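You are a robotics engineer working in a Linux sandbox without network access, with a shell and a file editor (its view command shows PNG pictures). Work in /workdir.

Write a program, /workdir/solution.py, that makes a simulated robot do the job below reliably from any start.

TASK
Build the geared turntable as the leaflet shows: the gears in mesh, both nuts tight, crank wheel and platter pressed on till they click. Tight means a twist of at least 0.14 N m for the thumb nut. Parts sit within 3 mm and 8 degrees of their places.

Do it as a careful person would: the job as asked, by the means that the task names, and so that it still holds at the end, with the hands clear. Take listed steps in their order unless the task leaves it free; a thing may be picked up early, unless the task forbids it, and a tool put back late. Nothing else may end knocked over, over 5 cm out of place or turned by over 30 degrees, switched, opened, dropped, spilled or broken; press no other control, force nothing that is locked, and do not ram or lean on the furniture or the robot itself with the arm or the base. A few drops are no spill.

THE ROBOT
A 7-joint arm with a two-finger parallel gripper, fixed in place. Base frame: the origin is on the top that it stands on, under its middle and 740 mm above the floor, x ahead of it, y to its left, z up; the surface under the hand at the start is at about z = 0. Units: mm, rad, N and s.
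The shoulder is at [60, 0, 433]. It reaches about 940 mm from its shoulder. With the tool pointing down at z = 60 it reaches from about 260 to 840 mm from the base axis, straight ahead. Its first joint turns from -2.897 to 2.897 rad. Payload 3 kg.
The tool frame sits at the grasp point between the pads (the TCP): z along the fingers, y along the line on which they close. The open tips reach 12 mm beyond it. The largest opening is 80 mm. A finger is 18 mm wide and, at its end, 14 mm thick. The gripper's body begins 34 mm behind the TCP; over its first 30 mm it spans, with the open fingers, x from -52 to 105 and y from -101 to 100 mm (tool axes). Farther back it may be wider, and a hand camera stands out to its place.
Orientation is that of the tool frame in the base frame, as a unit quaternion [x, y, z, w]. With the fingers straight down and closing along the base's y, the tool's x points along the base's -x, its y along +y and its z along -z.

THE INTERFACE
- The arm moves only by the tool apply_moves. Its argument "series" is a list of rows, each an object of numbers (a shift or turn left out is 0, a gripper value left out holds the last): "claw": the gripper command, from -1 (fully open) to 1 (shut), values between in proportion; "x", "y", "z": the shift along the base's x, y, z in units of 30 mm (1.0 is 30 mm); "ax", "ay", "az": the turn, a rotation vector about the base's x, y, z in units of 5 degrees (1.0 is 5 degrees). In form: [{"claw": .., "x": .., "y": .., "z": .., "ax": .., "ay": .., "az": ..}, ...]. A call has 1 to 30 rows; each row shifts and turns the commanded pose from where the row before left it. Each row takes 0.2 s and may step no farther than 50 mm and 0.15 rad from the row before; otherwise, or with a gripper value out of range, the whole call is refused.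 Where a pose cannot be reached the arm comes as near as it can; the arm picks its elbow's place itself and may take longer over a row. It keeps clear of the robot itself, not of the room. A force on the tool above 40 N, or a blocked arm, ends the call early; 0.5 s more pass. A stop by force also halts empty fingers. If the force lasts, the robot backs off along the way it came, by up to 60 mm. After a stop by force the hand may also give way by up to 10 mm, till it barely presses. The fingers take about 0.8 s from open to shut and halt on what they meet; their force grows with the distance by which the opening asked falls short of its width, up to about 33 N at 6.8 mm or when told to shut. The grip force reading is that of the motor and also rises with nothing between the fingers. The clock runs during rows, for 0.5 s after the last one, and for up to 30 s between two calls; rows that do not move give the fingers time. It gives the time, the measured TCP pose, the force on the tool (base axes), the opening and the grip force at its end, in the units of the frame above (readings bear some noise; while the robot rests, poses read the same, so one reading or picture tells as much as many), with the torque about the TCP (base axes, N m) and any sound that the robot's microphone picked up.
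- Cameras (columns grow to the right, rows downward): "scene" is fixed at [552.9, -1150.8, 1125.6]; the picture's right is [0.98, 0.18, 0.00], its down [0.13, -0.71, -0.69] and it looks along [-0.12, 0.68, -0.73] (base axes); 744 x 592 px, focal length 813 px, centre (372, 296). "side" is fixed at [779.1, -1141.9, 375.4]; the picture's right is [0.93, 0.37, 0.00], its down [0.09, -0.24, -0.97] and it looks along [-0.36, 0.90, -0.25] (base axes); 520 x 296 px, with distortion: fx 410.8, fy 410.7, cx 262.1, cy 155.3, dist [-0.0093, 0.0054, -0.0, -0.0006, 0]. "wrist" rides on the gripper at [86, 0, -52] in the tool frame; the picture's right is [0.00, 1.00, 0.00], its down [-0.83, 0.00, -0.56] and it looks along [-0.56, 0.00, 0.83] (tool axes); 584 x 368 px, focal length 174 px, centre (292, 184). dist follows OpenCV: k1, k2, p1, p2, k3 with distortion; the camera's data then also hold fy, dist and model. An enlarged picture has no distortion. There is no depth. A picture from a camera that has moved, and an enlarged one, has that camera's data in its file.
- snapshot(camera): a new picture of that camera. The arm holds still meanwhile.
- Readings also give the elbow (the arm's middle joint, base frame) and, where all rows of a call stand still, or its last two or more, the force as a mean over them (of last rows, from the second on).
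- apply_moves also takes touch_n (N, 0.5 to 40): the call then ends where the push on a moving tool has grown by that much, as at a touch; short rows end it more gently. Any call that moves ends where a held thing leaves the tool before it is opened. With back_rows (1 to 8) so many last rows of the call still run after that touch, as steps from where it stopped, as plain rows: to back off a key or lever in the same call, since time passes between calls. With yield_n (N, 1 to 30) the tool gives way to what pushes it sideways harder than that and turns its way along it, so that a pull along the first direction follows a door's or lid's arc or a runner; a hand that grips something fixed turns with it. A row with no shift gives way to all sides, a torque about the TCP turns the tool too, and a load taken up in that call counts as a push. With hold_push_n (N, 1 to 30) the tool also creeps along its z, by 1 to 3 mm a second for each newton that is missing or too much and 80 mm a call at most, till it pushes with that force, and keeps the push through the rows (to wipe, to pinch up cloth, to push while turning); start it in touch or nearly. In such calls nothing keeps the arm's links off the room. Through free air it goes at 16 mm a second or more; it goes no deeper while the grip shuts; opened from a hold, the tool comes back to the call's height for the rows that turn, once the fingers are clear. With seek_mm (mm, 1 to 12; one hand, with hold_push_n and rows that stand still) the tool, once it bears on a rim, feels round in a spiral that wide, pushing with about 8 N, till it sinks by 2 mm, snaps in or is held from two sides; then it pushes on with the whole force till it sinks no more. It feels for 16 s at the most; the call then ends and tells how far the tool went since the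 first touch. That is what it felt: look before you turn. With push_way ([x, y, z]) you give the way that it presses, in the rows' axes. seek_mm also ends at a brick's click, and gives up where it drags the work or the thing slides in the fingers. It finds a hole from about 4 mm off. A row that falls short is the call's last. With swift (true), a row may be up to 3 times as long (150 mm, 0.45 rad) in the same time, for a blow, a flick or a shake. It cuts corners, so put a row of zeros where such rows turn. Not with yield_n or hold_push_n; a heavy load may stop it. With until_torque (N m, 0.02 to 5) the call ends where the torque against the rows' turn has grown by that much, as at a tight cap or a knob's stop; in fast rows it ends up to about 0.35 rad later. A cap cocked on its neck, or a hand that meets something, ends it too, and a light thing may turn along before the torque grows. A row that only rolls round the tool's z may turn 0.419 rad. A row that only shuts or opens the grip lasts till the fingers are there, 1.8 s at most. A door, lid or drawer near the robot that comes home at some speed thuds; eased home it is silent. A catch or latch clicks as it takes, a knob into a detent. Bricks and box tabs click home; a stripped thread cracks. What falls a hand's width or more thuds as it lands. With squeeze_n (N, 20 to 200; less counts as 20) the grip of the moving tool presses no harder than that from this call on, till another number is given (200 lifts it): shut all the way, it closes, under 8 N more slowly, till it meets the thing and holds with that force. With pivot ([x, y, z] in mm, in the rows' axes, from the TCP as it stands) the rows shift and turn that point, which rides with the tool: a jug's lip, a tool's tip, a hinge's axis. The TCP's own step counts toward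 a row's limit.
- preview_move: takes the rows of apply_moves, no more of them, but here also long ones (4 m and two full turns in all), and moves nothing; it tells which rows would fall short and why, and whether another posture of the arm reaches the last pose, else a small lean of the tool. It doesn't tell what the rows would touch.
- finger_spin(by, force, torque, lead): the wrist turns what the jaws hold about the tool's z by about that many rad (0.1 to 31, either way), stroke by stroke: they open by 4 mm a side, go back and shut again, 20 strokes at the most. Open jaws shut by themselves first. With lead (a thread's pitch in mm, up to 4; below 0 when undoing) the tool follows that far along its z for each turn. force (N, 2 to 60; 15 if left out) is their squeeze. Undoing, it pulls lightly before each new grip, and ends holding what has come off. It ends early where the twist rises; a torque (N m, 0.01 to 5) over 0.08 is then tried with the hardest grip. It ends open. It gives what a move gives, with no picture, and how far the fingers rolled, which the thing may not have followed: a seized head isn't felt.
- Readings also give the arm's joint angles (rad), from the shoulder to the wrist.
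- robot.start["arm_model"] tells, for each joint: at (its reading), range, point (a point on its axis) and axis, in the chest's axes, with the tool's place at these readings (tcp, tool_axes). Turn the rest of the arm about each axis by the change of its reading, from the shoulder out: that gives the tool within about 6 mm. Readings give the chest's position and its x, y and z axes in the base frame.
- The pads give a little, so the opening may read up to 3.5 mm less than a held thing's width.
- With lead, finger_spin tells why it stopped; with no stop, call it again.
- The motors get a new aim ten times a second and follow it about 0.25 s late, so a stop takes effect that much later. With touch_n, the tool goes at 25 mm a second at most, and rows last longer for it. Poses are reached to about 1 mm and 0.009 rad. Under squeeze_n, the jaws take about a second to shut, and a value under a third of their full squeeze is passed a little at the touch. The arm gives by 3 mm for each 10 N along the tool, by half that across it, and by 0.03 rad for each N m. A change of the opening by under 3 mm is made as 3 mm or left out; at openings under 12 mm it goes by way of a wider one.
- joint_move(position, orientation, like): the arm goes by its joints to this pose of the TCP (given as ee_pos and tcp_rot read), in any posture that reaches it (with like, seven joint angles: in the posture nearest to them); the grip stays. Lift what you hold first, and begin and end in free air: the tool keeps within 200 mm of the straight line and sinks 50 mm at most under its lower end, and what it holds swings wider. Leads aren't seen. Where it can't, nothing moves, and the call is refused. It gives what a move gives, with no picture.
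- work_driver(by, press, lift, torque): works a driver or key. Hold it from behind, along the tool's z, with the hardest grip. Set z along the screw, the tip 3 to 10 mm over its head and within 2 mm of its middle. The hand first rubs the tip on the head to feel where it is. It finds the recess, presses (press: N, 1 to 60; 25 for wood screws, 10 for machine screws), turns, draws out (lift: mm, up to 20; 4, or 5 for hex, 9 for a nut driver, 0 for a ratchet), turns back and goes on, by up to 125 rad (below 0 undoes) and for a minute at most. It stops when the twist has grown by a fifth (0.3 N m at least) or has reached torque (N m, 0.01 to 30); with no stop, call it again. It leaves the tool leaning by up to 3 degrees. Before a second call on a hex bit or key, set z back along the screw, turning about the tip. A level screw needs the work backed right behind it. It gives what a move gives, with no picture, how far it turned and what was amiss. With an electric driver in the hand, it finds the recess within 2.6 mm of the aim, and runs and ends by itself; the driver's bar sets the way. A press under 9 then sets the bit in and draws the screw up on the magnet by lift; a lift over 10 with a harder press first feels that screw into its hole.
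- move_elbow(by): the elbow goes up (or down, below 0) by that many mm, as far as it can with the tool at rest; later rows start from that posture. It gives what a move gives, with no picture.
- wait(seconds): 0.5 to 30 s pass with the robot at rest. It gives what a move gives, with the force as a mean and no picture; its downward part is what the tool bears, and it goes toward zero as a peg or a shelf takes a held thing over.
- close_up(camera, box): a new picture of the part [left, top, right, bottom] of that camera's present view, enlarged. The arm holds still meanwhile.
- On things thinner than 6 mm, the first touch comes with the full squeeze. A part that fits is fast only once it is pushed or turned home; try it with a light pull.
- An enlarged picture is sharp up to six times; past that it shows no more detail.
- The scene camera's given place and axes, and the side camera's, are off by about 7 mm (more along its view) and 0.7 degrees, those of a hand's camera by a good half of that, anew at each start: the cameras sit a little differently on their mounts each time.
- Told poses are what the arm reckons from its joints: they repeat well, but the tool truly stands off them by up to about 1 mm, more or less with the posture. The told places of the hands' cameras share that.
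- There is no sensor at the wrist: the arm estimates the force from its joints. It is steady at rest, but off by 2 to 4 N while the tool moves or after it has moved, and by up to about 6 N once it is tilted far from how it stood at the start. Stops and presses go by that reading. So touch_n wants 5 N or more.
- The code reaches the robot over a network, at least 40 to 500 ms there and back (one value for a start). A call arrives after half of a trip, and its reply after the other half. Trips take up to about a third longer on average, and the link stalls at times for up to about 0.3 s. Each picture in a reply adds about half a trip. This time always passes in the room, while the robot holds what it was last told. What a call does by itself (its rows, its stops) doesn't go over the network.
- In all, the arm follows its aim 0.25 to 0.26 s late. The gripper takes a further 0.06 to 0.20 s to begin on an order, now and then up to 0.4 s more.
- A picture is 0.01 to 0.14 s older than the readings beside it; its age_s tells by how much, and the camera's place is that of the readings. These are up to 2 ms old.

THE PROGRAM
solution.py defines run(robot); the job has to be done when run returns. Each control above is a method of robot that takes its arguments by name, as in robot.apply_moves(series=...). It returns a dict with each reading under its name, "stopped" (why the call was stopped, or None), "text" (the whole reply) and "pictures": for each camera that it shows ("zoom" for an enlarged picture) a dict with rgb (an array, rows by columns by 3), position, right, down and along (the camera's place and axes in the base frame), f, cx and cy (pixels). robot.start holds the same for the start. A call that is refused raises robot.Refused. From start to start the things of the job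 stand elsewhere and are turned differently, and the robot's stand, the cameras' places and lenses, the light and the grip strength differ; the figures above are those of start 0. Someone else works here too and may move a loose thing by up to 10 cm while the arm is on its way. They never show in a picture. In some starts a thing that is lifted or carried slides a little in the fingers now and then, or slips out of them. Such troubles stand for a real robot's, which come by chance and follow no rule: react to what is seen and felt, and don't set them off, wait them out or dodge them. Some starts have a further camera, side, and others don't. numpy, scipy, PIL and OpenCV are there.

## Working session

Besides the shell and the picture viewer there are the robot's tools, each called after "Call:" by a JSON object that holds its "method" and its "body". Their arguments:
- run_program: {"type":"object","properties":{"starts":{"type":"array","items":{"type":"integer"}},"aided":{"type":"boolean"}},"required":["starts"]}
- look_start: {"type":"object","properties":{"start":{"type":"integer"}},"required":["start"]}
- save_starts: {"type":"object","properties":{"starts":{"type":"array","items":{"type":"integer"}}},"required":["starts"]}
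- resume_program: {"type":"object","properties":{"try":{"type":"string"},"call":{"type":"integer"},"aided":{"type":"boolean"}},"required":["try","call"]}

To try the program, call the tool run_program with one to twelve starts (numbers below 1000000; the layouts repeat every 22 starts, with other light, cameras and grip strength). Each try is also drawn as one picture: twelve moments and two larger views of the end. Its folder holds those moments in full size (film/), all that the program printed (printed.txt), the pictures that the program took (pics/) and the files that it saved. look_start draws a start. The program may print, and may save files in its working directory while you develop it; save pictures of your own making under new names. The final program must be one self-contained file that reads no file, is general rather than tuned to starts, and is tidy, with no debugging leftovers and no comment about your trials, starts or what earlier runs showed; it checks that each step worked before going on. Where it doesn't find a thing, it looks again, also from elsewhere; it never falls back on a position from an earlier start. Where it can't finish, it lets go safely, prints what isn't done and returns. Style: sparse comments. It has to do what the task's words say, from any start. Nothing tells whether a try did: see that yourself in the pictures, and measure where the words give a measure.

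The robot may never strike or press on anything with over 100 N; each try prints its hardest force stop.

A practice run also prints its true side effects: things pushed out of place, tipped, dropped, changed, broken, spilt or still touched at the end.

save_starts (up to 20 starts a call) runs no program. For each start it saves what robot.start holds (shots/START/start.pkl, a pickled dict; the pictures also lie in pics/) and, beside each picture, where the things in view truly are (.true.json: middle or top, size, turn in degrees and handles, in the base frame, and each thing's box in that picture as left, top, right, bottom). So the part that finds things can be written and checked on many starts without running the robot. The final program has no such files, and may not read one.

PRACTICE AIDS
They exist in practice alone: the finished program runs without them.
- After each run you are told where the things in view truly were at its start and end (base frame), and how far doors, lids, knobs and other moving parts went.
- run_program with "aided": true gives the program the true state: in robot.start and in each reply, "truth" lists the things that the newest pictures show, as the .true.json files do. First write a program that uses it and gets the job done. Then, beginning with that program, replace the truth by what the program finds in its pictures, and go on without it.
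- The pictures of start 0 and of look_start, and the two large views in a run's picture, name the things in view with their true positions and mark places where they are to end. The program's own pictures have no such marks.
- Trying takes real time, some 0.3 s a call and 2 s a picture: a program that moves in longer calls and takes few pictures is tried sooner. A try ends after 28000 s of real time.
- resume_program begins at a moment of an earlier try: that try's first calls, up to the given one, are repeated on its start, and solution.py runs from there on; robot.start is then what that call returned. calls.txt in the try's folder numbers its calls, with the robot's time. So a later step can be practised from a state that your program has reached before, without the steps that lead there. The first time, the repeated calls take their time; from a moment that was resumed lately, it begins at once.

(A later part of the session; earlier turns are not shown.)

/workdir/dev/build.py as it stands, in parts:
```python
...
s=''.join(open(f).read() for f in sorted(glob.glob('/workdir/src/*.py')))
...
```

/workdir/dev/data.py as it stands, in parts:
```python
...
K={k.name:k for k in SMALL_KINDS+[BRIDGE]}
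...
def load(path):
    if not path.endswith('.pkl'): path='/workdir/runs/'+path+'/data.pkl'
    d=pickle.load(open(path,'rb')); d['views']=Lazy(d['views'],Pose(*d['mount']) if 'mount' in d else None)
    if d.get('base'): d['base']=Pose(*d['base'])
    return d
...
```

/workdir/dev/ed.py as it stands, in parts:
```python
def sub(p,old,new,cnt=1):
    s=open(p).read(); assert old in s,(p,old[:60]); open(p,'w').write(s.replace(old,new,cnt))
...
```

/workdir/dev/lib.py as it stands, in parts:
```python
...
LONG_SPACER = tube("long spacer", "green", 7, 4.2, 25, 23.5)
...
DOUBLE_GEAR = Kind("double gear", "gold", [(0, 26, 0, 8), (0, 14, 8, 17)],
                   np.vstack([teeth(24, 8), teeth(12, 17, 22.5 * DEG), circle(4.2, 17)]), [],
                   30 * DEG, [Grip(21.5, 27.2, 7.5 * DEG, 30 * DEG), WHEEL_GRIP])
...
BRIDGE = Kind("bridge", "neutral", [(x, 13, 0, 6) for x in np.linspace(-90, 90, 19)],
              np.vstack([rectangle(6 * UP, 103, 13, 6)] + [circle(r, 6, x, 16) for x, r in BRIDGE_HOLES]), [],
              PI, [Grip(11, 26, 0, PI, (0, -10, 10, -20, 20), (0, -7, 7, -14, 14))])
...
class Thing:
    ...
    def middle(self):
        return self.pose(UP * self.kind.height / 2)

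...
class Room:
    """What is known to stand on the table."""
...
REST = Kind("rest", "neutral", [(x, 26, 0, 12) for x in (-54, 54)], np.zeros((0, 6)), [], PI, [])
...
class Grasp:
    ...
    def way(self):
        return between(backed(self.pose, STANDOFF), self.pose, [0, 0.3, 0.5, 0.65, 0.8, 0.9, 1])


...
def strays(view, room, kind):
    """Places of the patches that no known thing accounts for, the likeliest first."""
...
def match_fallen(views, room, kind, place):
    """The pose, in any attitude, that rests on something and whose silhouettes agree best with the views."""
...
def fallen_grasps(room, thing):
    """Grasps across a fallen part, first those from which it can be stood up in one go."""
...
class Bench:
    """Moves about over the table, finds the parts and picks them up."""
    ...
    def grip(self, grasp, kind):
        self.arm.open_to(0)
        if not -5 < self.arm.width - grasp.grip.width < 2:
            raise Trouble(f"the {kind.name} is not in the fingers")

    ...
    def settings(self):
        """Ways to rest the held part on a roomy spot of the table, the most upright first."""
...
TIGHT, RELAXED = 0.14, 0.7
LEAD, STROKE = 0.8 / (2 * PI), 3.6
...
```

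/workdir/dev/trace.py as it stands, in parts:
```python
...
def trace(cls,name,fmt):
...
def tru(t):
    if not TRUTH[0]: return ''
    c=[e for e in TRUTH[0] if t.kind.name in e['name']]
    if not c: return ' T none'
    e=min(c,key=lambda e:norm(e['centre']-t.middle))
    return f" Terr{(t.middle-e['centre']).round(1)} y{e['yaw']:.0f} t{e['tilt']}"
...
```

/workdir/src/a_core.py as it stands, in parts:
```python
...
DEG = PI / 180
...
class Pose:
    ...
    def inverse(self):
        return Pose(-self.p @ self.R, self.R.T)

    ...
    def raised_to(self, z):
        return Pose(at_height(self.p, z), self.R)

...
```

```bash
cd /workdir; cat src/f_bench.py
```

```text
# ---------------------------------------------------------------- finding and fetching

GOOD_FIT = 0.5
SURVEY_HEIGHT = 310.0
STANDING = [3, 3, 1.5, 0, 0, 0.1]


class Bench:
    """Moves about over the table, finds the parts and picks them up."""

    def __init__(self, robot):
        self.robot, self.arm, self.room = robot, Arm(robot), Room()
        self.eyes = Eyes(robot, self.arm)
        self.held = self.grasp = self.workplace = None
        self.searched = []

    def move(self, goal, **options):
        if not self.arm.line(goal, **options):
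            raise Trouble(f"the arm was stopped ({self.arm.stopped})")

    def holding(self):
        return self.held is not None and self.arm.width > self.grasp.grip.width - 6

    def travel(self, goal):
        """Goes to a pose above the things by the lowest way that keeps clear."""
        arm, room, start = self.arm, self.room, self.arm.aim

        def gap(poses):
            return room.clearance(poses, arm.width, held=self.held)

        hang = TIP if not self.held else max(TIP, (start.p - (start @ self.held.pose)(self.held.kind.hull))[:, 2].max())
        enough, best = min(10, gap([start, goal]) - 1), (0, None)
        short = norm(goal.p - start.p) < 30 and norm(turn_of(goal.R @ start.R.T)) < 0.3
        for z, detour in itertools.product((0, 76 + hang, 105 + hang, 200, SURVEY_HEIGHT), (False, True)):
            if (z == 0 and not short) or (detour and not room.base):
                continue
            way = [within_reach(pose.raised_to(max(z, pose.p[2]))) for pose in (start, goal)] + [goal]
            if detour:
                aside = [within_reach(pose.shifted(room.base.pose.R @ [0, -80, 0])) for pose in way[:2]]
                way[1:1] = aside
            way = [b for a, b in zip([start] + way, way) if norm(a.p - b.p) + norm(a.R - b.R) > 0.01] or [goal]
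            least = gap([pose for a, b in zip([start] + way, way) for pose in between(a, b, np.linspace(0, 1, 14))])
            if least > best[0] and (short or arm.reaches(way)):
                best = (least, way)
                if least >= enough:
                    break
        if best[1] is None:
            raise Trouble("there is no clear way")
        for pose in best[1]:
            self.move(pose, rest=2 * (pose is best[1][-1]))

    def right_elbow(self):
        """Brings the elbow back over the line from the shoulder to the hand."""
        side = np.cross(UP, outward(self.arm.pose.p)) @ (np.array(self.arm.reply["elbow"]) - SHOULDER)
        if abs(side) > 70:
            self.arm.call("move_elbow", by=100)

    def overlook(self, place):
        """Goes to where the hand camera has that place in view from high up."""
        radius = norm((place - SHOULDER)[:2]) + 20
        own = np.clip(radius, 400, 600)
        lean = np.clip(18 - (radius - own) / 6, 0, 25) * DEG
        self.travel(Pose(at_height(SHOULDER + own * outward(place), SURVEY_HEIGHT), tool_axes(azimuth(place) + PI, lean)))
        self.right_elbow()

    def home_heading(self):
        base = self.room.base.pose
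        return min((base.yaw, base.yaw + PI), key=lambda h: abs(wrist_roll(base.p, h) - 25 * DEG))

    def locate_base(self):
        """Finds the base in a fixed camera or by a sweep of the hand camera, then looks at it from above."""
        if self.room.base:
            guesses = [self.room.base.pose]
        else:
            self.move(self.arm.pose.raised_to(max(self.arm.pose.p[2], SURVEY_HEIGHT)))
            guesses = [find_base(view) for view in self.eyes.fixed.values()]
        sweep = [SHOULDER + 500 * level(a * DEG) for a in (0, 35, -35, 70, -70)]
        for place in [guess.p for guess in guesses if guess] + sweep:
            self.overlook(place)
            base = find_base(self.eyes.look(box_around(place, 170, 0, 60))) or find_base(self.eyes.look())
            if base:
                self.room.move_base(base.raised_to(self.room.level))
                return
        raise Trouble("the base is not to be seen")

    def calibrate(self):
        base, home, views = self.room.base.pose, self.home_heading(), []
        for roll, z, lean, back in ((0, 170, 0, 20), (-70, 110, 0, 20), (70, 110, 0, 20), (140, 120, 0, 20),
                                    (0, 115, 20, 40), (0, 110, 0, 110), (0, 110, 0, -50)):
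            heading = home + roll * DEG * (1 if wrist_roll(base.p, home) < 45 * DEG else -1)
            pose = Pose(at_height(base.p - back * level(heading), z), tool_axes(heading, lean * DEG))
            if rolls_well(pose):
                self.travel(pose)
                for x in (-55, 55):
                    views.append(self.eyes.look(base([(x + a, y, h) for a in (-48, 48) for y, h in ((-45, 10), (3, 64))])))
        self.eyes.mount, base = calibrate(views, base)
        self.room.move_base(base)
        self.room.level = base.p[2]

    def survey(self):
        self.locate_base()
        base, views = self.room.base.pose, []
        for x in (-260, 260, 0):
            self.overlook(base([x, 0, 0]))
            views.append(self.eyes.look())
        self.room.leaflet = find_leaflet(views, base)
        self.calibrate()
        for x in (0, -260, 260):
            self.overlook(base([x, -20, 0]))
            self.scan()

    def in_play(self, thing):
        """Whether a part can stand on the table at that place."""
        room = self.room
        return room.in_bounds(thing.middle) and room.distance(thing.middle[None], room.loose + [room.rest])[0] > 3

    def note(self, thing):
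        """Enters a part in the room, in place of whatever was thought to be there."""
        room = self.room
        room.loose = [t for t in room.loose if t.distance(thing.middle) > 3 and thing.distance(t.middle) > 3] + [thing]
        if thing.kind is BRIDGE and thing.pose.p[2] > 6:
            room.rest = Thing(REST, thing.pose.raised_to(0))

    def identify(self, guesses):
        """Enlarges a patch and fits the parts that it may be."""
        first = guesses[0]
        view = self.eyes.look(max(guesses, key=lambda t: t.kind.radius).surround(12))
        nearer = [t for t in sightings(view) if norm(t.middle - first.middle) < 12 + 0.3 * first.kind.radius]
        kinds = {t.kind: t for t in (nearer or guesses)[::-1]}
        fits = [(match_standing(view, Thing(t.kind, t.pose.shifted(self.room.level * UP))), t.merit) for t in kinds.values()]
        best, _ = max(fits, key=lambda fit: fit[0].merit + 0.2 * fit[1])
        if best.merit > GOOD_FIT:
            self.note(best)

    def scan(self, points=None):
        """Brings what is known of the loose parts up to date with what the hand camera sees."""
        view, room = self.eyes.look(points), self.room
        bare = np.minimum(colours(view)["wood"], 1 - spots(view))
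        for thing in list(room.loose):
            core = thing.middle + 0.5 * (thing.pose(thing.kind.hull) - thing.middle)
            if clear_of_hand(view, core).all() and sample(bare, view.project(core)).mean() > 0.75:
                room.loose.remove(thing)

        def is_at(thing, sighting):
            apart = norm(view.project(thing.middle) - view.project(sighting.middle)) / view.scale(thing.middle)
            return thing.kind.colour == sighting.kind.colour and apart < 5 + 0.05 * thing.kind.radius

        seen = [t for t in sightings(view) if self.in_play(t)]
        while seen:
            same = [t for t in seen if norm(t.middle - seen[0].middle) < 8 + 0.3 * seen[0].kind.radius]
            seen = [t for t in seen if t not in same]
            inside = any(k.kind.radius > 1.5 * same[0].kind.radius and k.distance(same[0].middle) < 10 for k in room.loose)
            if not inside and not any(is_at(k, t) for k in room.loose for t in same):
                self.identify(same)

    def count(self, kind):
        return sum(t.kind is kind for t in self.room.loose)

    def examine(self, kind, place):
        """Fits a part in any attitude to what lies at that place, as seen from three sides."""
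        views, size = [], kind.radius + kind.height / 2
        for roll in (0, 70, -70, 140, 35):
            heading = azimuth(place) + PI + roll * DEG
            pose = Pose(at_height(place + (24 - size / 3) * level(heading), 115 + size / 2), tool_axes(heading))
            with contextlib.suppress(Trouble):
                self.travel(within_reach(pose))
                views.append(self.eyes.look(box_around(place, size + 35, 0, 30)))
            if len(views) == 3:
                break
        return match_fallen(views, self.room, kind, place) if len(views) > 1 else None

    def rescue(self, kind):
        """Looks for a fallen part of that kind in the present view and stands it on the table."""
        room = self.room
        room.fallen = None
        places = [p for p in strays(self.eyes.look(), room, kind) if sum(k is kind and norm(p - q) < 12 for k, q in self.searched) < 3]
        for place in places[:3]:
            self.searched.append((kind, place))
            thing = self.examine(kind, place)
            if not thing or thing.merit < GOOD_OVERLAP:
                self.searched.append((kind, place))
            elif thing.pose.tilt > 20 * DEG or norm((thing.pose.p - self.workplace)[:2]) > 5:
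                return self.stand_up(thing)

    def stand_up(self, thing):
        arm, room = self.arm, self.room
        room.fallen = thing
        grasp = self.first_in_reach(fallen_grasps(room, thing), thing.kind)
        self.close_in(grasp)
        self.grip(grasp, thing.kind)
        self.held, room.fallen = Thing(thing.kind, grasp.pose.inverse() @ thing.pose), None
        self.move(arm.aim.shifted(4 * UP), speed=20)
        self.move(grasp.way[0], speed=60, rest=1)
        self.set_aside()

    def find(self, kind):
        """A loose part of that kind; where none is known, the table is searched."""
        base = self.room.base.pose
        places = [base([x, y, 0]) for y in (-20, -200, 160) for x in (0, -300, 300)]
        while not self.count(kind):
            if not places:
                raise Missing(f"no {kind.name} is to be seen")
            self.overlook(places.pop(0))
            self.scan()
            if not self.count(kind):
                self.rescue(kind)
        return min((t for t in self.room.loose if t.kind is kind), key=lambda t: abs(norm((t.pose.p - SHOULDER)[:2]) - 500))

    def can_take(self, grasp):
        way = grasp.way
        return self.arm.reaches([within_reach(way[0].raised_to(max(way[0].p[2], self.arm.aim.p[2]))), way[0], way[3], way[-1]])

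    def first_in_reach(self, choice, kind):
        for grasp in filter(self.can_take, itertools.islice(choice, 40)):
            return grasp
        raise Trouble(f"the {kind.name} can't be reached")

    def line_up(self, kind):
        """Brings the open hand over a part of that kind, as seen from there."""
        room = self.room
        for _ in range(6):
            thing = self.find(kind)
            grasp = self.first_in_reach(grasps(room, thing, self.arm.aim), kind)
            self.travel(grasp.way[0])
            self.arm.open_to(80)
            self.scan(box_around(thing.pose.p, 130, 0, 30))
            view = self.eyes.look(thing.surround(9))
            fit = match_standing(view, thing)
            room.loose = [t for t in room.loose if t is not thing]
            if fit.merit > GOOD_FIT:
                self.note(fit)
                twist = about_z(wrap(fit.pose.yaw - thing.pose.yaw, grasp.grip.period) if grasp.grip.period else 0)
                grasp.pose = Pose(fit.pose.p + twist @ (grasp.pose.p - thing.pose.p), twist @ grasp.pose.R)
                if room.clearance(grasp.way, grasp.opening, fit) > 0 and self.can_take(grasp):
                    return fit, grasp, view
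        raise Trouble(f"the {kind.name} does not stay in view")

    def close_in(self, grasp):
        arm, way = self.arm, grasp.way
        self.travel(way[0])
        arm.open_to(grasp.opening)
        self.grasp = grasp
        self.move(way[1], rest=1)
        arm.settle(way[1], 0.8)
        if not arm.follow(between(way[1], way[3], np.arange(1, 7) / 6) + between(way[3], way[-1], np.arange(1, 11) / 10), 2, touch_n=10):
            raise Trouble("the fingers met something")
        arm.settle(grasp.pose, 0.6)

    def grip(self, grasp, kind):
        self.arm.open_to(0)
        if not -5 < self.arm.width - grasp.grip.width < 2:
            raise Trouble(f"the {kind.name} is not in the fingers")

    def pick(self, kind):
        arm = self.arm
        thing, grasp, above = self.line_up(kind)
        self.close_in(grasp)
        beside = self.eyes.look(thing.surround(5))
        freedom = np.multiply(STANDING, [1, 1, 1, 1, 1, kind.period > 0])
        fit = refine([above, beside], thing, freedom, reaches=(2, 1.2, 0.7, 0.4))
        if refine([beside], fit, freedom / 20).merit < 0.4:
            raise Trouble(f"the {kind.name} is no longer there")
        self.room.loose.remove(thing)
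        self.grip(grasp, kind)
        local, way = arm.pose.inverse() @ fit.pose, grasp.way
        self.held = Thing(kind, local.shifted([0, -local.p[1], 0]))
        self.held = self.seen_in_hand([0.7, 0.7, 0.05, 0.003, 0.003, 0.05])
        arm.follow(between(arm.aim, way[3], [0.1, 0.3, 0.6, 1]) + way[2::-1], 2)
        self.check_hold()

    def seen_in_hand(self, freedom, search=False):
        tool, kind = self.arm.pose, self.held.kind
        guess = Thing(kind, tool @ self.held.pose)
        freedom = np.multiply(freedom, [1, 1, 1, 1, 1, kind.period > 0])
        view = self.eyes.look(guess.surround(8))
        fit = refine([view], guess, freedom, tool.R, reaches=(1.5, 0.8, 0.4))
        if search and fit.merit < self.held.merit - 0.12:
            slid = match(view, guess, grid_of(steps(6, 0.6), [0], np.arange(-7, 13, 0.6)),
                         grid_of([0], steps(15 * DEG, 3 * DEG), [0]), freedom, tool.R)
            fit = slid if slid.merit > fit.merit + 0.08 else fit
        return Thing(kind, tool.inverse() @ fit.pose, fit.merit)

    def check_hold(self):
        """Follows a slide in the fingers; one view can't tell small shifts along its line of sight."""
        now = self.seen_in_hand([1.5, 0.7, 1.5, 0.02, 0.05, 0.05], search=True) if self.holding() else None
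        if not now or now.merit < 0.45:
            raise Trouble("the part is not where it was gripped")
        slide, sight_line = now.middle - self.held.middle, unit(now.middle - self.eyes.mount.p)
        doubt = np.clip(slide[0] / sight_line[0], -1.3, 1.3) * sight_line
        if norm(slide - doubt) > 0.7 or norm(turn_of(now.pose.R @ self.held.pose.R.T)) > 2 * DEG:
            self.held = Thing(now.kind, now.pose.shifted(-doubt), now.merit)
        if norm(slide - doubt) > 3:
            self.grasp.plain = False

    def tool_for(self, place, heading, yaw=None, period=None):
        """The tool pose, near that heading, that stands the held part upright at place."""
        R = tool_axes(heading)
        R = turn(swing(R @ self.held.pose.R[:, 2], UP)) @ R
        if yaw is not None:
            R = about_z(wrap(yaw - bearing_of(R @ self.held.pose.R[:, 0]), period)) @ R
        return Pose(place - R @ self.held.pose.p, R)

    def settings(self):
        """Ways to rest the held part on a roomy spot of the table, the most upright first."""
        arm, room, held, opening = self.arm, self.room, self.held, self.grasp.opening
        places = room.base.pose(grid_of(steps(260, 20), np.arange(-180, 61, 20), [0]))
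        gaps = room.distance(places + 5 * UP) - min(held.kind.radius, 40)
        radii = norm((places - SHOULDER)[:, :2], axis=1)
        costs = norm(places - arm.aim.p, axis=1) / 8 + np.maximum(0, 65 - gaps) + np.maximum(0, abs(radii - 520) - 170)
        turns = [self.tool_for(places[0], 0).R] + [tool_axes(0, lean * DEG) for lean in steps(65, 5)]
        for R in sorted(turns, key=lambda R: -R[2] @ held.pose.R[:, 2]):
            lowest = (held.pose(held.kind.hull) @ R[2]).min()
            if (BODY[:, :3] @ R[2] - BODY[:, 3]).min() < lowest + 4 or (finger_points(opening)[:, :3] @ R[2]).min() < lowest - 1:
                continue
            for place, roll in itertools.product(places[np.argsort(costs)[:25]], np.array([0, 60, -60, 120, -120, 180]) * DEG):
                turned = about_z(split(arm.aim.R)[0] + azimuth(place) - azimuth(arm.aim.p) + roll) @ R
                down = Grasp(Pose(place - at_height(turned @ held.pose.p, lowest), turned), self.grasp.grip, opening, False)
                if LEAST_STRETCH < stretch(down.pose) < MOST_STRETCH and rolls_well(down.pose):
                    if room.clearance(down.way, opening, held=held) > 1.5:
                        yield down

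    def set_aside(self):
        """Stands the held part on a free spot where it can be taken from straight above."""
        arm, held = self.arm, self.held
        down = self.first_in_reach(self.settings(), held.kind)
        self.travel(down.way[0])
        self.move(down.pose.shifted(14 * UP), speed=80, rest=1)
        arm.line(down.pose.shifted(-UP), speed=8, rest=1, touch_n=6)
        rested = down.pose @ held.pose
        self.note(Thing(held.kind, flat_pose(*rested.p[:2], self.room.level, rested.yaw)))
        self.held = self.grasp = None
        arm.open_to(down.opening)
        arm.follow(down.way[-2::-1], 1)

    def fetch(self, kind):
        """Ends with such a part held squarely, by way of a free spot where it lay awkwardly."""
        self.pick(kind)
        for _ in range(3):
            if self.grasp.plain:
                return
            self.set_aside()
            self.pick(kind)
        raise Trouble(f"the {kind.name} can't be taken squarely")
```

```bash
cd /workdir; cat src/g_build.py src/h_run.py; cat dev/trace.py dev/keep.py dev/main1.py dev/data.py dev/ed.py dev/lg.py
```

```text
# ---------------------------------------------------------------- building

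@dataclass
class Step:
    """A part, its seat in the base's axes and the height at which it meets its post."""
    kind: Kind
    x: float
    z: float
    entry: float


STEPS = [Step(BEARING, -54.75, 10, 43), Step(BEARING, -18.25, 10, 55),
         Step(SHORT_SPACER, 18.25, 10, 55), Step(LONG_SPACER, 54.75, 10, 43),
         Step(DRIVE_GEAR, -54.75, 17, 43), Step(DOUBLE_GEAR, -18.25, 17, 55),
         Step(DOUBLE_GEAR, 18.25, 26, 55), Step(PLATTER_GEAR, 54.75, 35, 43),
         Step(PILLAR, -92.75, 10, 64), Step(PILLAR, 92.75, 10, 64), Step(BRIDGE, 0, 45, 64),
         Step(NUT, -92.75, 50.5, 64), Step(NUT, 92.75, 50.5, 64),
         Step(CRANK, -54.75, 53, 64), Step(PLATTER, 54.75, 53, 64)]
MESHING = (DOUBLE_GEAR, PLATTER_GEAR)
WHEELS = (CRANK, PLATTER)
STARTED, SEATED = 3.8, 2.0
FIRM_PUSH = 32.0
TIGHT, RELAXED = 0.14, 0.7
LEAD, STROKE = 0.8 / (2 * PI), 3.6
HEX_SWEEP = np.arange(6, 67, 6) * DEG


class Builder(Bench):
    def __init__(self, robot):
        super().__init__(robot)
        self.tare, self.on_post, self.fast = 0.0, False, False

    def seat(self, step, z=None):
        return self.room.base.pose([step.x, 0, step.z if z is None else z])

    def fit_base(self, spread):
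        room = self.room
        view = self.eyes.look(room.base.pose(grid_of([-98, 98], [-40, 5], [10, 64])))
        others = room.built + ([Thing(self.held.kind, self.arm.pose @ self.held.pose)] if self.held else [])
        return match(view, room.base, grid_of(steps(spread, 0.7), steps(spread, 0.7), [0]),
                     grid_of([0], [0], steps(spread / 150, 0.006)), [0.7, 0.7, 0, 0, 0, 0.003], others=others)

    def view_seat(self, step):
        """Brings the empty hand over the seat and measures the base from there."""
        for _ in range(4):
            self.travel(Pose(self.seat(step, 125 if step.kind in WHEELS else 112), tool_axes(self.home_heading())))
            fit = self.fit_base(6)
            if fit.merit < 0.35:
                self.locate_base()
                continue
            ends = [(-90, 0, 0), (90, 0, 0)]
            change = norm(fit.pose(ends) - self.room.base.pose(ends), axis=1).max()
            self.room.move_base(fit.pose)
            if change < 2.5:
                return
        raise Trouble("the base can't be measured")

    def wanted_yaw(self, step):
        """The turn that the part must have on its seat, and the period of it."""
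        along, built = self.room.base.pose.yaw, self.room.built
        if step.kind in MESHING:
            tooth = built[-1].pose.yaw + 22.5 * DEG * (built[-1].kind is DOUBLE_GEAR)
            return along + PI - (tooth - along) / 2 + 7.5 * DEG, 15 * DEG
        if step.kind is BRIDGE:
            return along, PI
        if step.kind is CRANK:
            return next(t for t in built if t.kind is DRIVE_GEAR).pose.yaw, 60 * DEG
        return None, None

    def heading_for(self, kind):
        """Leaves the wrist room for the turns that this part needs."""
        return self.home_heading() - 33 * DEG * (kind in WHEELS)

    def aim_at(self, step, z):
        return self.tool_for(self.seat(step, z), self.heading_for(step.kind), *self.wanted_yaw(step))

    def above(self, z):
        """How far the held part's foot is above that height."""
        return (self.arm.pose @ self.held.pose).p[2] - self.room.base.pose.p[2] - z

    def push(self):
        return self.arm.force[2] - self.tare

    def lower(self, z, speed=10.0):
        """Lowers the held part till its foot is at that height or it touches."""
        if self.above(z) > 0.3:
            self.arm.line(self.arm.aim.shifted(-self.above(z) * UP), speed=speed, rest=2, touch_n=8)

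    def press(self, z, force, done=lambda: False):
        """Pushes on in small steps, till the foot is at that height or the push is that hard."""
        for _ in range(50):
            if self.above(z) < 0.5 or self.push() > force or done():
                break
            depth = min(self.above(z), np.clip((force + 3 - self.push()) / 4, 1, 2.5))
            if not self.arm.follow([self.arm.aim.shifted(-share * depth * UP) for share in (0.5, 1)], rest=2):
                break

    def ease(self):
        self.arm.follow([self.arm.aim.raised_to(self.arm.pose.p[2])], rest=1)

    def turn_in(self, angles):
        """Turns the part about its axis under a light push, till teeth or flats let it sink."""
        arm, level_before = self.arm, self.above(0)
        self.press(level_before - 2, 5)
        start = arm.aim
        axis = Pose((start @ self.held.pose).p, np.eye(3))
        for angle in angles:
            arm.line(axis @ flat_pose(0, 0, 0, angle) @ axis.inverse() @ start, speed=30, rest=2)
            self.press(level_before - 3, 5)
            if self.above(level_before) < -2:
                return

    def seek(self, width):
        """Feels round for the hole under a light push."""
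        self.arm.follow([self.arm.aim], rest=1, hold_push_n=10, seek_mm=width, push_way=[0, 0, -1])

    def thread_on(self, step):
        """Starts the held part over its post."""
        arm = self.arm
        self.travel(self.aim_at(step, step.entry + 16))
        for _ in range(3):
            self.check_hold()
            if self.fit_base(0).merit < 0.2:
                raise Trouble("the base is not where it was")
            over = self.aim_at(step, step.entry + 3)
            self.move(over, speed=40, rest=2)
            arm.settle(over)
            self.tare = arm.force[2]
            self.lower(step.entry - 6, speed=5)
            for sense in (1, -1):
                if step.kind in WHEELS and self.above(step.entry) > -STARTED:
                    self.turn_in(sense * HEX_SWEEP)
                    self.lower(step.entry - 6, speed=5)
                if sense > 0 and self.above(step.entry) > -STARTED:
                    self.seek(4)
            if self.above(step.entry) < -STARTED:
                self.on_post = True
                return
            self.take_off(step)
        raise Trouble(f"the {step.kind.name} does not find its post")

    def take_off(self, step):
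        self.move(self.arm.aim.shifted(-self.above(step.entry + 16) * UP), speed=25, rest=2)
        self.on_post = False

    def take_again(self, step, part):
        """Grips a part that is already on its post."""
        arm, grip = self.arm, step.kind.grips[0]
        heading = self.heading_for(step.kind)
        if grip.period:
            heading += wrap(part.pose.yaw + grip.turn - heading, grip.period)
        self.grasp = grasp_on(part, grip, heading)
        pose = self.grasp.pose
        self.travel(pose.raised_to(max(arm.aim.p[2], pose.p[2] + 30)))
        arm.open_to(self.grasp.opening)
        self.move(pose.shifted(25 * UP), rest=1)
        self.move(pose, speed=25, rest=2, touch_n=10)
        arm.settle(pose)
        self.tare = arm.force[2]
        arm.open_to(0)
        self.held, self.on_post = Thing(step.kind, arm.pose.inverse() @ part.pose), True
        if not self.holding():
            raise Trouble(f"the {step.kind.name} is not in the fingers")

    def stroke(self, angle, rate, squeeze=200, sink=0.0):
        """Turns the nut on, and goes back with open fingers."""
        arm = self.arm
        arm.open_to(0, squeeze)
        if not self.holding():
            raise Trouble("the nut is not in the fingers")
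        if sink:
            arm.follow([arm.aim.shifted(-sink * UP)])
        turned = arm.roll(angle, rate)
        arm.open_to(self.grasp.opening)
        if not (turned and arm.roll(-angle)):
            raise Trouble(f"the wrist was stopped ({arm.stopped})")

    def twist(self):
        """The twist that the nut bears under the hardest grip: a mean of noisy readings, less that of the open hand."""
        arm, means = self.arm, []
        for width, angle in ((0, 0.02), (self.grasp.opening, -0.02)):
            arm.open_to(width)
            readings = []
            for _ in range(25):
                arm.roll(angle)
                readings.append(arm.reply["torque"][2])
            means.append(np.mean(readings))
        # The pads relax before a reading is taken, so it shows only a share of the twist.
        return (means[0] - means[1]) / RELAXED

    def screw_down(self, step):
        """Runs the nut down under a light grip, or tightens it where it is down."""
        arm = self.arm
        self.lower(step.z, speed=5)
        left = max(self.above(step.z), 0)
        self.ease()
        arm.open_to(self.grasp.opening)
        over = Pose(self.seat(step, step.z + left + TIP + 3.5), tool_axes(split(arm.aim.R)[0]))
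        self.move(over, speed=20, rest=1)
        arm.settle(over)
        arm.roll((-1.0 if left < SEATED else -2.4) - arm.reply["joint angles"][6], 0.3)
        if left < SEATED:
            for _ in range(2):
                self.stroke(1.0, 0.1)
            self.fast = self.twist() > TIGHT
            if self.fast:
                return
            arm.roll(-1.4, 0.3)
        for rest in np.arange(max(left, 0.6) + 0.3, 0, -LEAD * STROKE):
            self.stroke(STROKE, 0.4, squeeze=20, sink=np.clip(rest - 0.6, 0, LEAD * STROKE))

    def snap_on(self, step):
        arm = self.arm
        self.lower(step.z)
        if self.above(step.z) > 4:
            self.turn_in(HEX_SWEEP)
            self.lower(step.z)
        if self.above(step.z) < 4:
            self.press(step.z - 3, FIRM_PUSH + 3, lambda: "snap" in arm.heard or "click" in arm.heard)
            self.press(step.z - 1, min(self.push() + 4, FIRM_PUSH))
        self.fast = "snap" in arm.heard or "click" in arm.heard

    def drive_home(self, step):
        if step.kind is NUT:
            self.screw_down(step)
        elif step.kind in WHEELS:
            self.snap_on(step)
        else:
            self.lower(step.z)
            if step.kind in MESHING and self.above(step.z) > 4:
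                self.turn_in(np.array([3, -3, 6, -6, 9, -9]) * DEG)
                self.lower(step.z)
            if step.kind is BRIDGE and self.above(step.z) > 4:
                self.seek(2)
                self.lower(step.z)
            self.press(step.z, FIRM_PUSH if step.kind is BEARING else 12 if self.above(step.z) < SEATED else 22)
            if step.kind is not BEARING and self.above(step.z) > 4:
                self.take_off(step)
                raise Trouble(f"the {step.kind.name} sticks on its post")
        self.let_go()

    def let_go(self):
        arm = self.arm
        self.ease()
        arm.open_to(min(self.grasp.grip.width + 12, 80))
        self.held, self.grasp, self.on_post = None, None, False
        self.move(arm.aim.shifted(15 * UP), speed=40)
        self.move(arm.aim.raised_to(max(arm.aim.p[2], 112)), speed=100, rest=2)
        arm.unwind()
        arm.open_to(80)
        self.right_elbow()

    def inspect(self, step):
        """The part as it sits on its post, or None."""
        guess = Thing(step.kind, Pose(self.seat(step), self.room.base.pose.R))
        view = self.eyes.look(np.vstack([guess.surround(8), self.seat(step, step.entry + 8)]))
        turns = grid_of([0], [0], [0]) if step.kind is BRIDGE else yaws_of(step.kind)
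        fit = match(view, guess, grid_of([0], [0], np.arange(-2, step.entry - step.z + 1, 0.6)), turns,
                    [0.25, 0.25, 2, 0, 0, 0.1 * (step.kind.period > 0)], others=self.room.built + [self.room.base])
        return fit if fit.merit > GOOD_FIT else None

    def free_hand(self):
        self.arm.aim = self.arm.pose
        if self.holding() and not self.on_post:
            self.set_aside()
        elif self.grasp:
            self.let_go()

    def recover(self, kind, doubtful):
        """Frees the hand and takes stock of the table again; a part that keeps giving trouble is taken for a fallen one."""
        room, place = self.room, self.arm.pose.p
        self.free_hand()
        self.arm.open_to(80)
        self.overlook(place)
        self.scan()
        if doubtful:
            room.loose = [t for t in room.loose if t.kind is not kind or norm((t.middle - place)[:2]) > 40]
        if self.count(kind) < sum(step.kind is kind for step in STEPS[len(room.built):]):
            self.rescue(kind)

    def build(self, step):
        """Works at a step till the part is seen on its seat and, if it has to be, fastened."""
        self.fast, self.arm.heard = step.kind not in (NUT, *WHEELS), ""
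        troubles, tried, self.searched = [], False, []
        while len(troubles) < 12 and sum(isinstance(t, Missing) for t in troubles) < 2:
            try:
                self.workplace = self.seat(step)
                if troubles:
                    self.recover(step.kind, len(troubles) % 3 == 0)
                for _ in range(5):
                    self.view_seat(step)
                    part = self.inspect(step) if tried else None
                    if part and self.fast and part.pose.p[2] - self.seat(step)[2] < SEATED:
                        self.room.built.append(part)
                        return
                    if part:
                        self.take_again(step, part)
                    else:
                        self.fetch(step.kind)
                        tried = True
                        self.thread_on(step)
                    self.drive_home(step)
                raise Trouble(f"the {step.kind.name} does not get to its seat")
            except Trouble as trouble:
                troubles.append(trouble)
        raise troubles[-1]

    def withdraw(self):
        """Leaves the hand empty and well above the work."""
        for _ in range(3):
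            try:
                self.free_hand()
                self.move(self.arm.aim.raised_to(max(self.arm.aim.p[2], 200)), speed=100)
                return
            except Trouble as trouble:
                print(f"While clearing the hand: {trouble}.")


def run(robot):
    builder = Builder(robot)
    try:
        builder.survey()
        for step in STEPS:
            builder.build(step)
        print("The turntable is built.")
    except Trouble as trouble:
        left = ", ".join(step.kind.name for step in STEPS[len(builder.room.built):])
        print(f"Stopped because {trouble}. Not done: {left}.")
    builder.withdraw()
import traceback,time,sys
def trace(cls,name,fmt):
    f=getattr(cls,name)
    def g(self,*a,**k):
        r=f(self,*a,**k)
        try: t=fmt(self,r,*a,**k)
        except Exception as e: t='FMT '+repr(e)
        if t: LOG(t)
        return r
    setattr(cls,name,g)
LOGS=[];B=[None];TRUTH=[None];NC=[0]
class Proxy:
    def __init__(s,r): s.r=r; s.start=r.start; s.Refused=r.Refused
    def __getattr__(s,n):
        def g(**k):
            NC[0]+=1; x=getattr(s.r,n)(**k)
            if x.get('pictures'): TRUTH[0]=x.get('truth')
            if n=='preview_move' and 'every row is in reach' not in x['text']: LOG('    preview '+x['text'][:170].replace('\n',' ')+f" q{np.round(B[0].arm.reply['joint angles'],2)}")
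            return x
        return g
def LOG(t): LOGS.append(f"[{B[0].arm.reply['time']:.0f} c{NC[0]} v{len(SAVED)}] {t}")
def pv(P): return f'{P.p.round(1)} t{np.degrees(np.arcsin(P.R[:2,2])).round(1)} y{P.yaw/DEG:.1f}'
def tru(t):
    if not TRUTH[0]: return ''
    c=[e for e in TRUTH[0] if t.kind.name in e['name']]
    if not c: return ' T none'
    e=min(c,key=lambda e:norm(e['centre']-t.middle))
    return f" Terr{(t.middle-e['centre']).round(1)} y{e['yaw']:.0f} t{e['tilt']}"
KEYS={'stops so far','stopped','text','time','ee_pos','tcp_rot','wrist_force','mean force','torque','gripper_width','grasp_force','joint angles','elbow','pictures','truth','chest position','chest axes',"joints allow a turn about the tool's z of"}
def on_call(s,r,name,**k):
    x={a:b for a,b in r.items() if a not in KEYS and not a.startswith('stopped')}
    st=r['stopped'] and r['stopped'].replace('the force on the tool changed by as much as was asked','touch').replace('stopped in ','').split('; the commanded')[0][:150]
    if st or x or name!='apply_moves': return f"   {sys._getframe(3).f_code.co_name}/{sys._getframe(4).f_code.co_name} {name if name!='apply_moves' else ''} {st} {x or ''} p{s.pose.p} F{s.force.round()} w{s.width}"
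trace(Arm,'call',on_call)
def on_look(s,v,*a):
    b=B[0];keep(sys._getframe(2).f_code.co_name,v,held=b.held and (b.held.kind.name,b.held.pose.p,b.held.pose.R),truth=TRUTH[0],base=b.room.base and (b.room.base.pose.p,b.room.base.pose.R),built=[(t.kind.name,t.pose.p,t.pose.R) for t in b.room.built],call=NC[0],loose=[(t.kind.name,t.pose.p,t.pose.R) for t in b.room.loose])
trace(Eyes,'look',on_look)
def ti(s,*a):
    Exception.__init__(s,*a); LOG('TROUBLE '+str(a[0])[:200]+' @'+'<'.join(f.name for f in traceback.extract_stack()[::-1][1:12] if f.name not in('g','run','<module>','_run_code','_run_module_as_main')))
Trouble.__init__=ti
trace(Bench,'calibrate',lambda s,r:f'CAL {(WRIST_MOUNT.inverse()@s.eyes.mount).p} {turn_of((WRIST_MOUNT.inverse()@s.eyes.mount).R)*1e3} base {pv(s.room.base.pose)}')
trace(Bench,'survey',lambda s,r:f'SURVEY leaflet {s.room.leaflet and s.room.leaflet.p.round()} n={len(s.room.loose)} '+' '.join(f'{t.kind.name[:3]}{t.kind.name.split()[-1][:2]}:{t.merit:.2f}' for t in s.room.loose))
trace(Bench,'line_up',lambda s,r,k:f'LINEUP {k.name} {pv(r[0].pose)} m{r[0].merit:.2f} lean{norm(split(r[1].pose.R)[1])/DEG:.0f} plain{r[1].plain}'+tru(r[0]))
trace(Bench,'seen_in_hand',lambda s,r,*a,**k:f'  hand {pv(r.pose)} m{r.merit:.2f} was {s.held.pose.p.round(1)} w{s.arm.width}'+tru(Thing(r.kind,s.arm.pose@r.pose)))
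trace(Bench,'set_aside',lambda s,r:f'ASIDE')
trace(Builder,'recover',lambda s,r:f'RECOVERED')
def fb(s,r,spread):
    c=s.room.base.pose.inverse()@r.pose; return f'  base{spread} {c.p[:2].round(2)} {c.yaw/DEG:.2f} m{r.merit:.2f}'
trace(Builder,'fit_base',fb)
trace(Builder,'lower',lambda s,r,z,**k:f'  lower {z}: {s.above(z):.1f} F{s.push():.0f}')
trace(Builder,'seek',lambda s,r,w:f'  SEEK foot{s.above(0):.1f} F{s.push():.0f}')
trace(Builder,'press',lambda s,r,z,f,*a:f'  press {z:.1f}: {s.above(z):.1f} F{s.push():.0f}/{f:.0f}')
trace(Builder,'stroke',lambda s,r:f'  STROKE {r:.2f} z{s.arm.pose.p[2]}')
trace(Builder,'turn_in',lambda s,r,a:f'  TURNIN foot{s.above(0):.1f}')
trace(Builder,'tighten',lambda s,r:f'  TIGHT {r}')
trace(Builder,'inspect',lambda s,r,st:f'INSPECT {st.kind.name} '+(f'{(s.room.base.pose.local(r.pose.p)-[st.x,0,st.z]).round(2)} y{r.pose.yaw/DEG:.1f} m{r.merit:.2f}'+tru(r) if r else 'None'))
def dump(b):
    open('log.txt','w').write('\n'.join(LOGS)+'\n')
    r=b.room
    pickle.dump(dict(views=SAVED,base=r.base and (r.base.pose.p,r.base.pose.R),mount=(b.eyes.mount.p,b.eyes.mount.R),leaflet=r.leaflet and (r.leaflet.p,r.leaflet.R),
        loose=[(t.kind.name,t.pose.p,t.pose.R) for t in r.loose],built=[(t.kind.name,t.pose.p,t.pose.R) for t in r.built]),open('data.pkl','wb'))
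import pickle
SAVED=[]
np.set_printoptions(precision=2,suppress=True,linewidth=200)
def keep(tag,v,**k):
    SAVED.append(dict(tag=tag,rgb=cv2.imencode('.png',v.rgb)[1],f=v.f,cx=v.centre[0]+.5,cy=v.centre[1]+.5,tool=None if v.tool is None else (v.tool.p,v.tool.R),cam=(v.camera.p,v.camera.R),width=v.width,**k)); return v
def revive(robot):
    robot.start['pictures']={n:robot.snapshot(camera=n)['pictures'][n] for n in('wrist','scene')}
_run=run;_bi=Builder.__init__
def bi(s,robot): _bi(s,robot); B[0]=s
Builder.__init__=bi
def run(robot):
    try: _run(Proxy(robot))
    except Exception: print(traceback.format_exc()[-600:])
    print(len(B[0].room.built),'built; troubles',sum('TROUBLE' in l for l in LOGS),'t',B[0].arm.reply['time'])
    dump(B[0])
import sys; sys.path.insert(0,'/workdir/dev')
from lib import *
import pickle,json,glob
from sheet import sheet
np.set_printoptions(precision=2,suppress=True,linewidth=200)
K={k.name:k for k in SMALL_KINDS+[BRIDGE]}
class Lazy:
    def __init__(s,es,mount): s.es,s.mount=es,mount
    def __len__(s): return len(s.es)
    def tags(s,*t): return [i for i,e in enumerate(s.es) if e['tag'] in t]
    def __getitem__(s,i):
        e=s.es[i]; mount=s.mount
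        tool=None if e['tool'] is None else Pose(*e['tool'])
        cam=Pose(*e['cam']) if tool is None or mount is None else tool@mount
        v=View(dict(rgb=cv2.imdecode(e['rgb'],1),f=e['f'],cx=e['cx'],cy=e['cy']),cam,tool,e.get('width',80)); v.tag=e['tag']; v.e=e; v.truth=e.get('truth')
        v.held=e.get('held') and Thing(K[e['held'][0]],Pose(*e['held'][1:]))
        v.base=e.get('base') and Thing(BASE,Pose(*e['base'])); v.built=[Thing(K[n],Pose(p,R)) for n,p,R in e.get('built',[])]
        return v
def load(path):
    if not path.endswith('.pkl'): path='/workdir/runs/'+path+'/data.pkl'
    d=pickle.load(open(path,'rb')); d['views']=Lazy(d['views'],Pose(*d['mount']) if 'mount' in d else None)
    if d.get('base'): d['base']=Pose(*d['base'])
    return d
def draw(v,pts,col=(0,255,255),im=None,r=0):
    im=v.rgb.copy() if im is None else im
    for u in v.project(np.asarray(pts)[...,:3]).reshape(-1,2):
        if abs(u).max()<5000: cv2.circle(im,(int(round(u[0])),int(round(u[1]))),r,col,-1)
    return im
def sub(p,old,new,cnt=1):
    s=open(p).read(); assert old in s,(p,old[:60]); open(p,'w').write(s.replace(old,new,cnt))
def span(p,a,b,new):
    s=open(p).read(); i=s.index(a); j=s.index(b,i) if b else len(s); open(p,'w').write(s[:i]+new+s[j:])
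A,B_,C,D,E_,F,G,H=['/workdir/src/'+n for n in 'a_core.py b_view.py c_parts.py d_site.py e_plan.py f_bench.py g_build.py h_run.py'.split()]
import sys,re
run=sys.argv[1]; pat=sys.argv[2] if len(sys.argv)>2 else 'TROUBLE'
lo,hi=(map(int,sys.argv[3].split('-')) if len(sys.argv)>3 else (0,1e9))
for l in open(f'/workdir/runs/{run}/log.txt'):
    l=re.sub(r",? ?'stops so far': '[^']*'","",l.rstrip())
    if re.search(r"\S+/\S+  None \{\}",l): continue
    l=l.replace('it sank and bears again, or is held from two sides','sank').replace("'the tool went since the first touch': ",'').replace('the twist at the wrist rose to the torque asked for','twist').replace('the torque grew by the amount asked','torque')
    m=re.match(r'\[(\d+) c(\d+)',l)
    if m and lo<=int(m[2])<=hi and re.search(pat,l): print(re.sub(' +',' ',l)[:190])
```

```bash
cd /workdir; python3 - <<'E'
import sys; sys.path.insert(0,'dev')
from ed import *
T='/workdir/dev/trace.py'
sub(T,"trace(Builder,'recover',lambda s,r:f'RECOVERED')","trace(Builder,'recover',lambda s,r,*a:f'RECOVERED')\ntrace(Bench,'examine',lambda s,r,k,p:f'EXAMINE {k.name} at {p.round()} -> '+(f'{r.middle.round(1)} ax{r.pose.R[:,2].round(2)} m{r.merit:.2f}'+tru(r) if r else 'None'))\ntrace(Bench,'first_in_reach',lambda s,r,c,k:f'  grasp {r.pose.p.round()} z{r.pose.R[:,2].round(2)} open{r.opening:.0f}' if not r.plain else None)")
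sub(T,"trace(Builder,'stroke',lambda s,r:f'  STROKE {r:.2f} z{s.arm.pose.p[2]}')\n","trace(Builder,'stroke',lambda s,r,a,*x,**k:f\"  STROKE {a} z{s.arm.pose.p[2]} F{s.arm.force.round()} q7 {s.arm.reply['joint angles'][6]}\")\n")
sub(T,"trace(Builder,'tighten',lambda s,r:f'  TIGHT {r}')","trace(Builder,'twist',lambda s,r:f'  TWIST {r:.3f}')")
E
python3 dev/build.py; cat dev/build.py; python3 -c "
import sys; sys.path.insert(0,'dev'); import lib; print('ok')"; ls runs | tail -30; ls runs/030_start4; cat dev/sheet.py
```

```text
import sys,glob
s=''.join(open(f).read() for f in sorted(glob.glob('/workdir/src/*.py')))
open('/workdir/dev/lib.py','w').write(s)
for f in sys.argv[1:]: s+='\n\n'+open(f).read()
open('/workdir/solution.py','w').write(s)
ok
019_start2
020_start2
021_start2
022_start2
023_start2
024_start2
025_start2
026_start2
027_start0
027_start1
027_start3
027_start5
029_start0
029_start6
030_start1
030_start10
030_start11
030_start12
030_start13
030_start2
030_start3
030_start4
030_start5
030_start7
030_start8
030_start9
031_start9
032_start9
033_start9
034_start9
calls.txt
data.pkl
film
film.png
log.txt
pics
printed.txt
solution.py
import sys
from PIL import Image, ImageDraw
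def sheet(files,out,cols=4,scale=1.0):
    ims=[Image.open(f).convert('RGB') if isinstance(f,str) else Image.fromarray(f) for f in files]
    w=int(max(i.width for i in ims)*scale);h=int(max(i.height for i in ims)*scale)
    rows=(len(ims)+cols-1)//cols
    S=Image.new('RGB',(w*cols,h*rows))
    for k,i in enumerate(ims):
        if scale!=1: i=i.resize((int(i.width*scale),int(i.height*scale)),Image.LANCZOS)
        d=ImageDraw.Draw(i); t=files[k].split('/')[-1][:-4] if isinstance(files[k],str) else str(k)
        d.rectangle([0,0,6*len(t)+4,12],fill=(0,0,0)); d.text((2,0),t,fill=(255,255,0))
        S.paste(i,((k%cols)*w,(k//cols)*h))
    S.save(out)
if __name__=='__main__':
    sheet(sys.argv[4:],sys.argv[1],int(sys.argv[2]),float(sys.argv[3]))
```

```bash
cd /workdir; python3 dev/lg.py 030_start4 'TROUBLE|RECOV|ASIDE' | head -20; python3 dev/lg.py 030_start7 'TROUBLE|RECOV|ASIDE' | head -20
```

```text
[298 c252 v94] TROUBLE the arm was stopped (stopped in row 7: the held thing left the tool; the commanded pose is now the measured one) @move<travel<thread_on<build
[308 c268 v103] RECOVERED
[383 c362 v177] TROUBLE no long spacer is to be seen @find<line_up<pick<fetch<build
[391 c374 v187] RECOVERED
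[467 c469 v262] TROUBLE no long spacer is to be seen @find<line_up<pick<fetch<build
[196 c164 v81] TROUBLE the part is not where it was gripped @check_hold<pick<fetch<build
[208 c181 v91] RECOVERED
[541 c411 v151] ASIDE
[575 c437 v156] TROUBLE the arm was stopped (stopped in row 6: the held thing left the tool; the commanded pose is now the measured one) @move<travel<thread_on<build
[586 c449 v161] RECOVERED
[803 c690 v346] TROUBLE no double gear is to be seen @find<line_up<pick<fetch<build
[815 c698 v352] RECOVERED
[1080 c996 v582] TROUBLE no double gear is to be seen @find<line_up<pick<fetch<build
```

```bash
cd /workdir; cat > dev/t22.py <<'E'
from data import *
import time
def room_of(d,v):
    r=Room(); r.base=v.base; r.built=v.built; r.leaflet=d['leaflet'] and Pose(*d['leaflet']); r.level=v.base.pose.p[2]
    r.loose=[Thing(K[n],Pose(p,R)) for n,p,R in v.e['loose']]
    for t in r.loose:
        if t.kind is BRIDGE: r.rest=Thing(REST,t.pose.raised_to(0))
    return r
if __name__=='__main__':
  for run,kind,lo,hi in (('030_start4',LONG_SPACER,95,177),('030_start7',DOUBLE_GEAR,156,346)):
    d=load(run); V=d['views']
    for i in range(lo,hi):
        if V.es[i]['tag']!='scan': continue
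        v=V[i]; r=room_of(d,v); t=time.time(); s=strays(v,r,kind)
        print(run,i,v.tag,v.tool.p.round(),[p.round() for p in s],f'{time.time()-t:.1f}s',len(r.loose))
    print([ (e['name'],e['centre'],e['tilt'],e['yaw']) for e in V[hi-1].truth or [] if kind.name in e['name']])
E
cd dev; python3 t22.py
```

```text
030_start4 105 scan [ 554. -249.  310.] [array([ 523., -386.,   10.])] 0.1s 11
030_start4 113 scan [458. -42. 310.] [] 0.0s 11
030_start4 120 scan [ 562. -329.  310.] [array([ 523., -387.,   10.])] 0.0s 11
030_start4 126 scan [ 423. -382.  310.] [array([ 522., -386.,   10.])] 0.0s 11
030_start4 138 scan [ 325. -300.  310.] [array([ 521., -385.,   10.])] 0.0s 11
030_start4 146 scan [ 478. -431.  310.] [array([ 523., -386.,   10.])] 0.0s 11
030_start4 152 scan [ 650. -110.  310.] [array([ 523., -385.,   10.])] 0.0s 11
030_start4 161 scan [471. 104. 310.] [array([ 521., -382.,   10.])] 0.0s 11
030_start4 166 scan [ 617. -222.  310.] [array([ 523., -385.,   10.])] 0.0s 11
[('long spacer', [524.0, -387.0, 7.0], 90, 141.0)]
030_start7 156 scan [348. 453. 310.] [array([426., 484.,  10.])] 0.0s 8
030_start7 163 scan [333. 467. 310.] [array([425., 484.,  10.])] 0.0s 8
030_start7 168 scan [411. 487. 310.] [array([425., 483.,  10.])] 0.0s 8
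030_start7 180 scan [143. 392. 310.] [] 0.0s 8
030_start7 190 scan [198. 584. 310.] [array([426., 480.,  10.])] 0.0s 8
030_start7 198 scan [430. 483. 100.] [] 0.0s 9
030_start7 200 scan [334. 468. 310.] [array([425., 483.,  10.])] 0.0s 8
030_start7 207 scan [410. 487. 310.] [array([425., 482.,  10.])] 0.0s 8
030_start7 216 scan [142. 391. 310.] [] 0.0s 8
030_start7 226 scan [198. 584. 310.] [array([426., 480.,  10.])] 0.0s 8
030_start7 233 scan [430. 483.  99.] [] 0.0s 9
030_start7 236 scan [334. 468. 310.] [array([425., 484.,  10.])] 0.0s 8
030_start7 242 scan [411. 487. 310.] [array([425., 483.,  10.])] 0.0s 8
030_start7 249 scan [143. 391. 311.] [] 0.0s 8
030_start7 257 scan [198. 584. 310.] [array([426., 480.,  10.])] 0.0s 8
030_start7 263 scan [430. 482.  99.] [] 0.0s 9
030_start7 265 scan [333. 467. 310.] [array([426., 484.,  10.])] 0.0s 8
030_start7 271 scan [411. 487. 310.] [array([425., 483.,  10.])] 0.0s 8
030_start7 282 scan [143. 392. 310.] [] 0.0s 8
030_start7 288 scan [198. 584. 309.] [array([426., 480.,  10.])] 0.0s 8
030_start7 295 scan [303. 548. 310.] [array([426., 481.,  10.])] 0.0s 8
030_start7 300 scan [-22. 392. 310.] [array([430., 482.,  10.])] 0.0s 8
030_start7 308 scan [465. 335. 310.] [array([423., 486.,  10.])] 0.0s 8
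030_start7 320 scan [509. 398. 310.] [array([422., 486.,  10.])] 0.0s 8
030_start7 333 scan [399. 212. 310.] [] 0.0s 8
[('double gear', [350.0, 449.0, 26.0], 1, 163.0), ('double gear', [424.0, 484.0, 18.0], 0, -78.0)]
```

```bash
cd /workdir/dev; cat > t23.py <<'E'
from t22 import *
class FakeArm:
    pass
for run,kind,idx,place in (('030_start4',LONG_SPACER,(120,126,146),[523,-386,10.]),('030_start7',DOUBLE_GEAR,(163,168,190),[425,483,10.])):
    d=load(run); V=d['views']; vs=[V[i] for i in idx]; r=room_of(d,vs[0])
    t=time.time(); f=match_fallen(vs,r,kind,np.array(place)); print(run,f.middle,f.pose.R[:,2],f.merit,time.time()-t)
    r.fallen=f
    t=time.time(); gs=list(itertools.islice(fallen_grasps(r,f),3)); print(time.time()-t)
    for g in gs:
        print(g.pose.p,g.pose.R[:,2],g.opening,g.grip.width)
    g=gs[0]
    b=Bench.__new__(Bench); b.arm=FakeArm(); b.arm.aim=g.way[0]; b.room=r; b.held=Thing(kind,g.pose.inverse()@f.pose); b.grasp=g; r.fallen=None
    t=time.time()
    for s in itertools.islice(b.settings(),2): print(' set',s.pose.p,s.pose.R[:,2],'tilt',(s.pose@b.held.pose).tilt/DEG,time.time()-t)
E
python3 t23.py
```

```text
030_start4 [ 521.92 -385.68   13.44] [-0.42 -0.07  0.9 ] 0.6712081 1.0683979988098145
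1.8438720703125
[ 520.49 -385.2    20.21] [ 0.18 -0.17 -0.97] 28 14
[ 520.49 -385.2    20.21] [ 0.18 -0.17 -0.97] 28 14
[ 520.05 -385.58   20.56] [ 0.11 -0.23 -0.97] 28 14
 set [ 467.73 -338.33   19.11] [-0.26 -0.23 -0.94] tilt 2.4148365394514667e-06 0.006145954132080078
 set [ 466.16 -337.39   19.11] [ 0.07 -0.34 -0.94] tilt 2.4148365394514667e-06 0.010395288467407227
030_start7 [424.38 485.88  20.45] [0.39 0.21 0.9 ] 0.8699356986033787 1.4705257415771484
3.4137747287750244
[427.49 489.74  32.18] [-0.53 -0.1  -0.84] 42 28
[427.49 489.74  32.18] [-0.53 -0.1  -0.84] 42 28
[427.38 489.67  31.91] [-0.46 -0.16 -0.87] 42 28
 set [505.62 521.1   20.59] [-0.14  0.1  -0.98] tilt 3.306651113363206e-06 0.007505893707275391
 set [505.39 518.81  20.59] [-0.16 -0.07 -0.98] tilt 3.306651113363206e-06 0.013131141662597656
```

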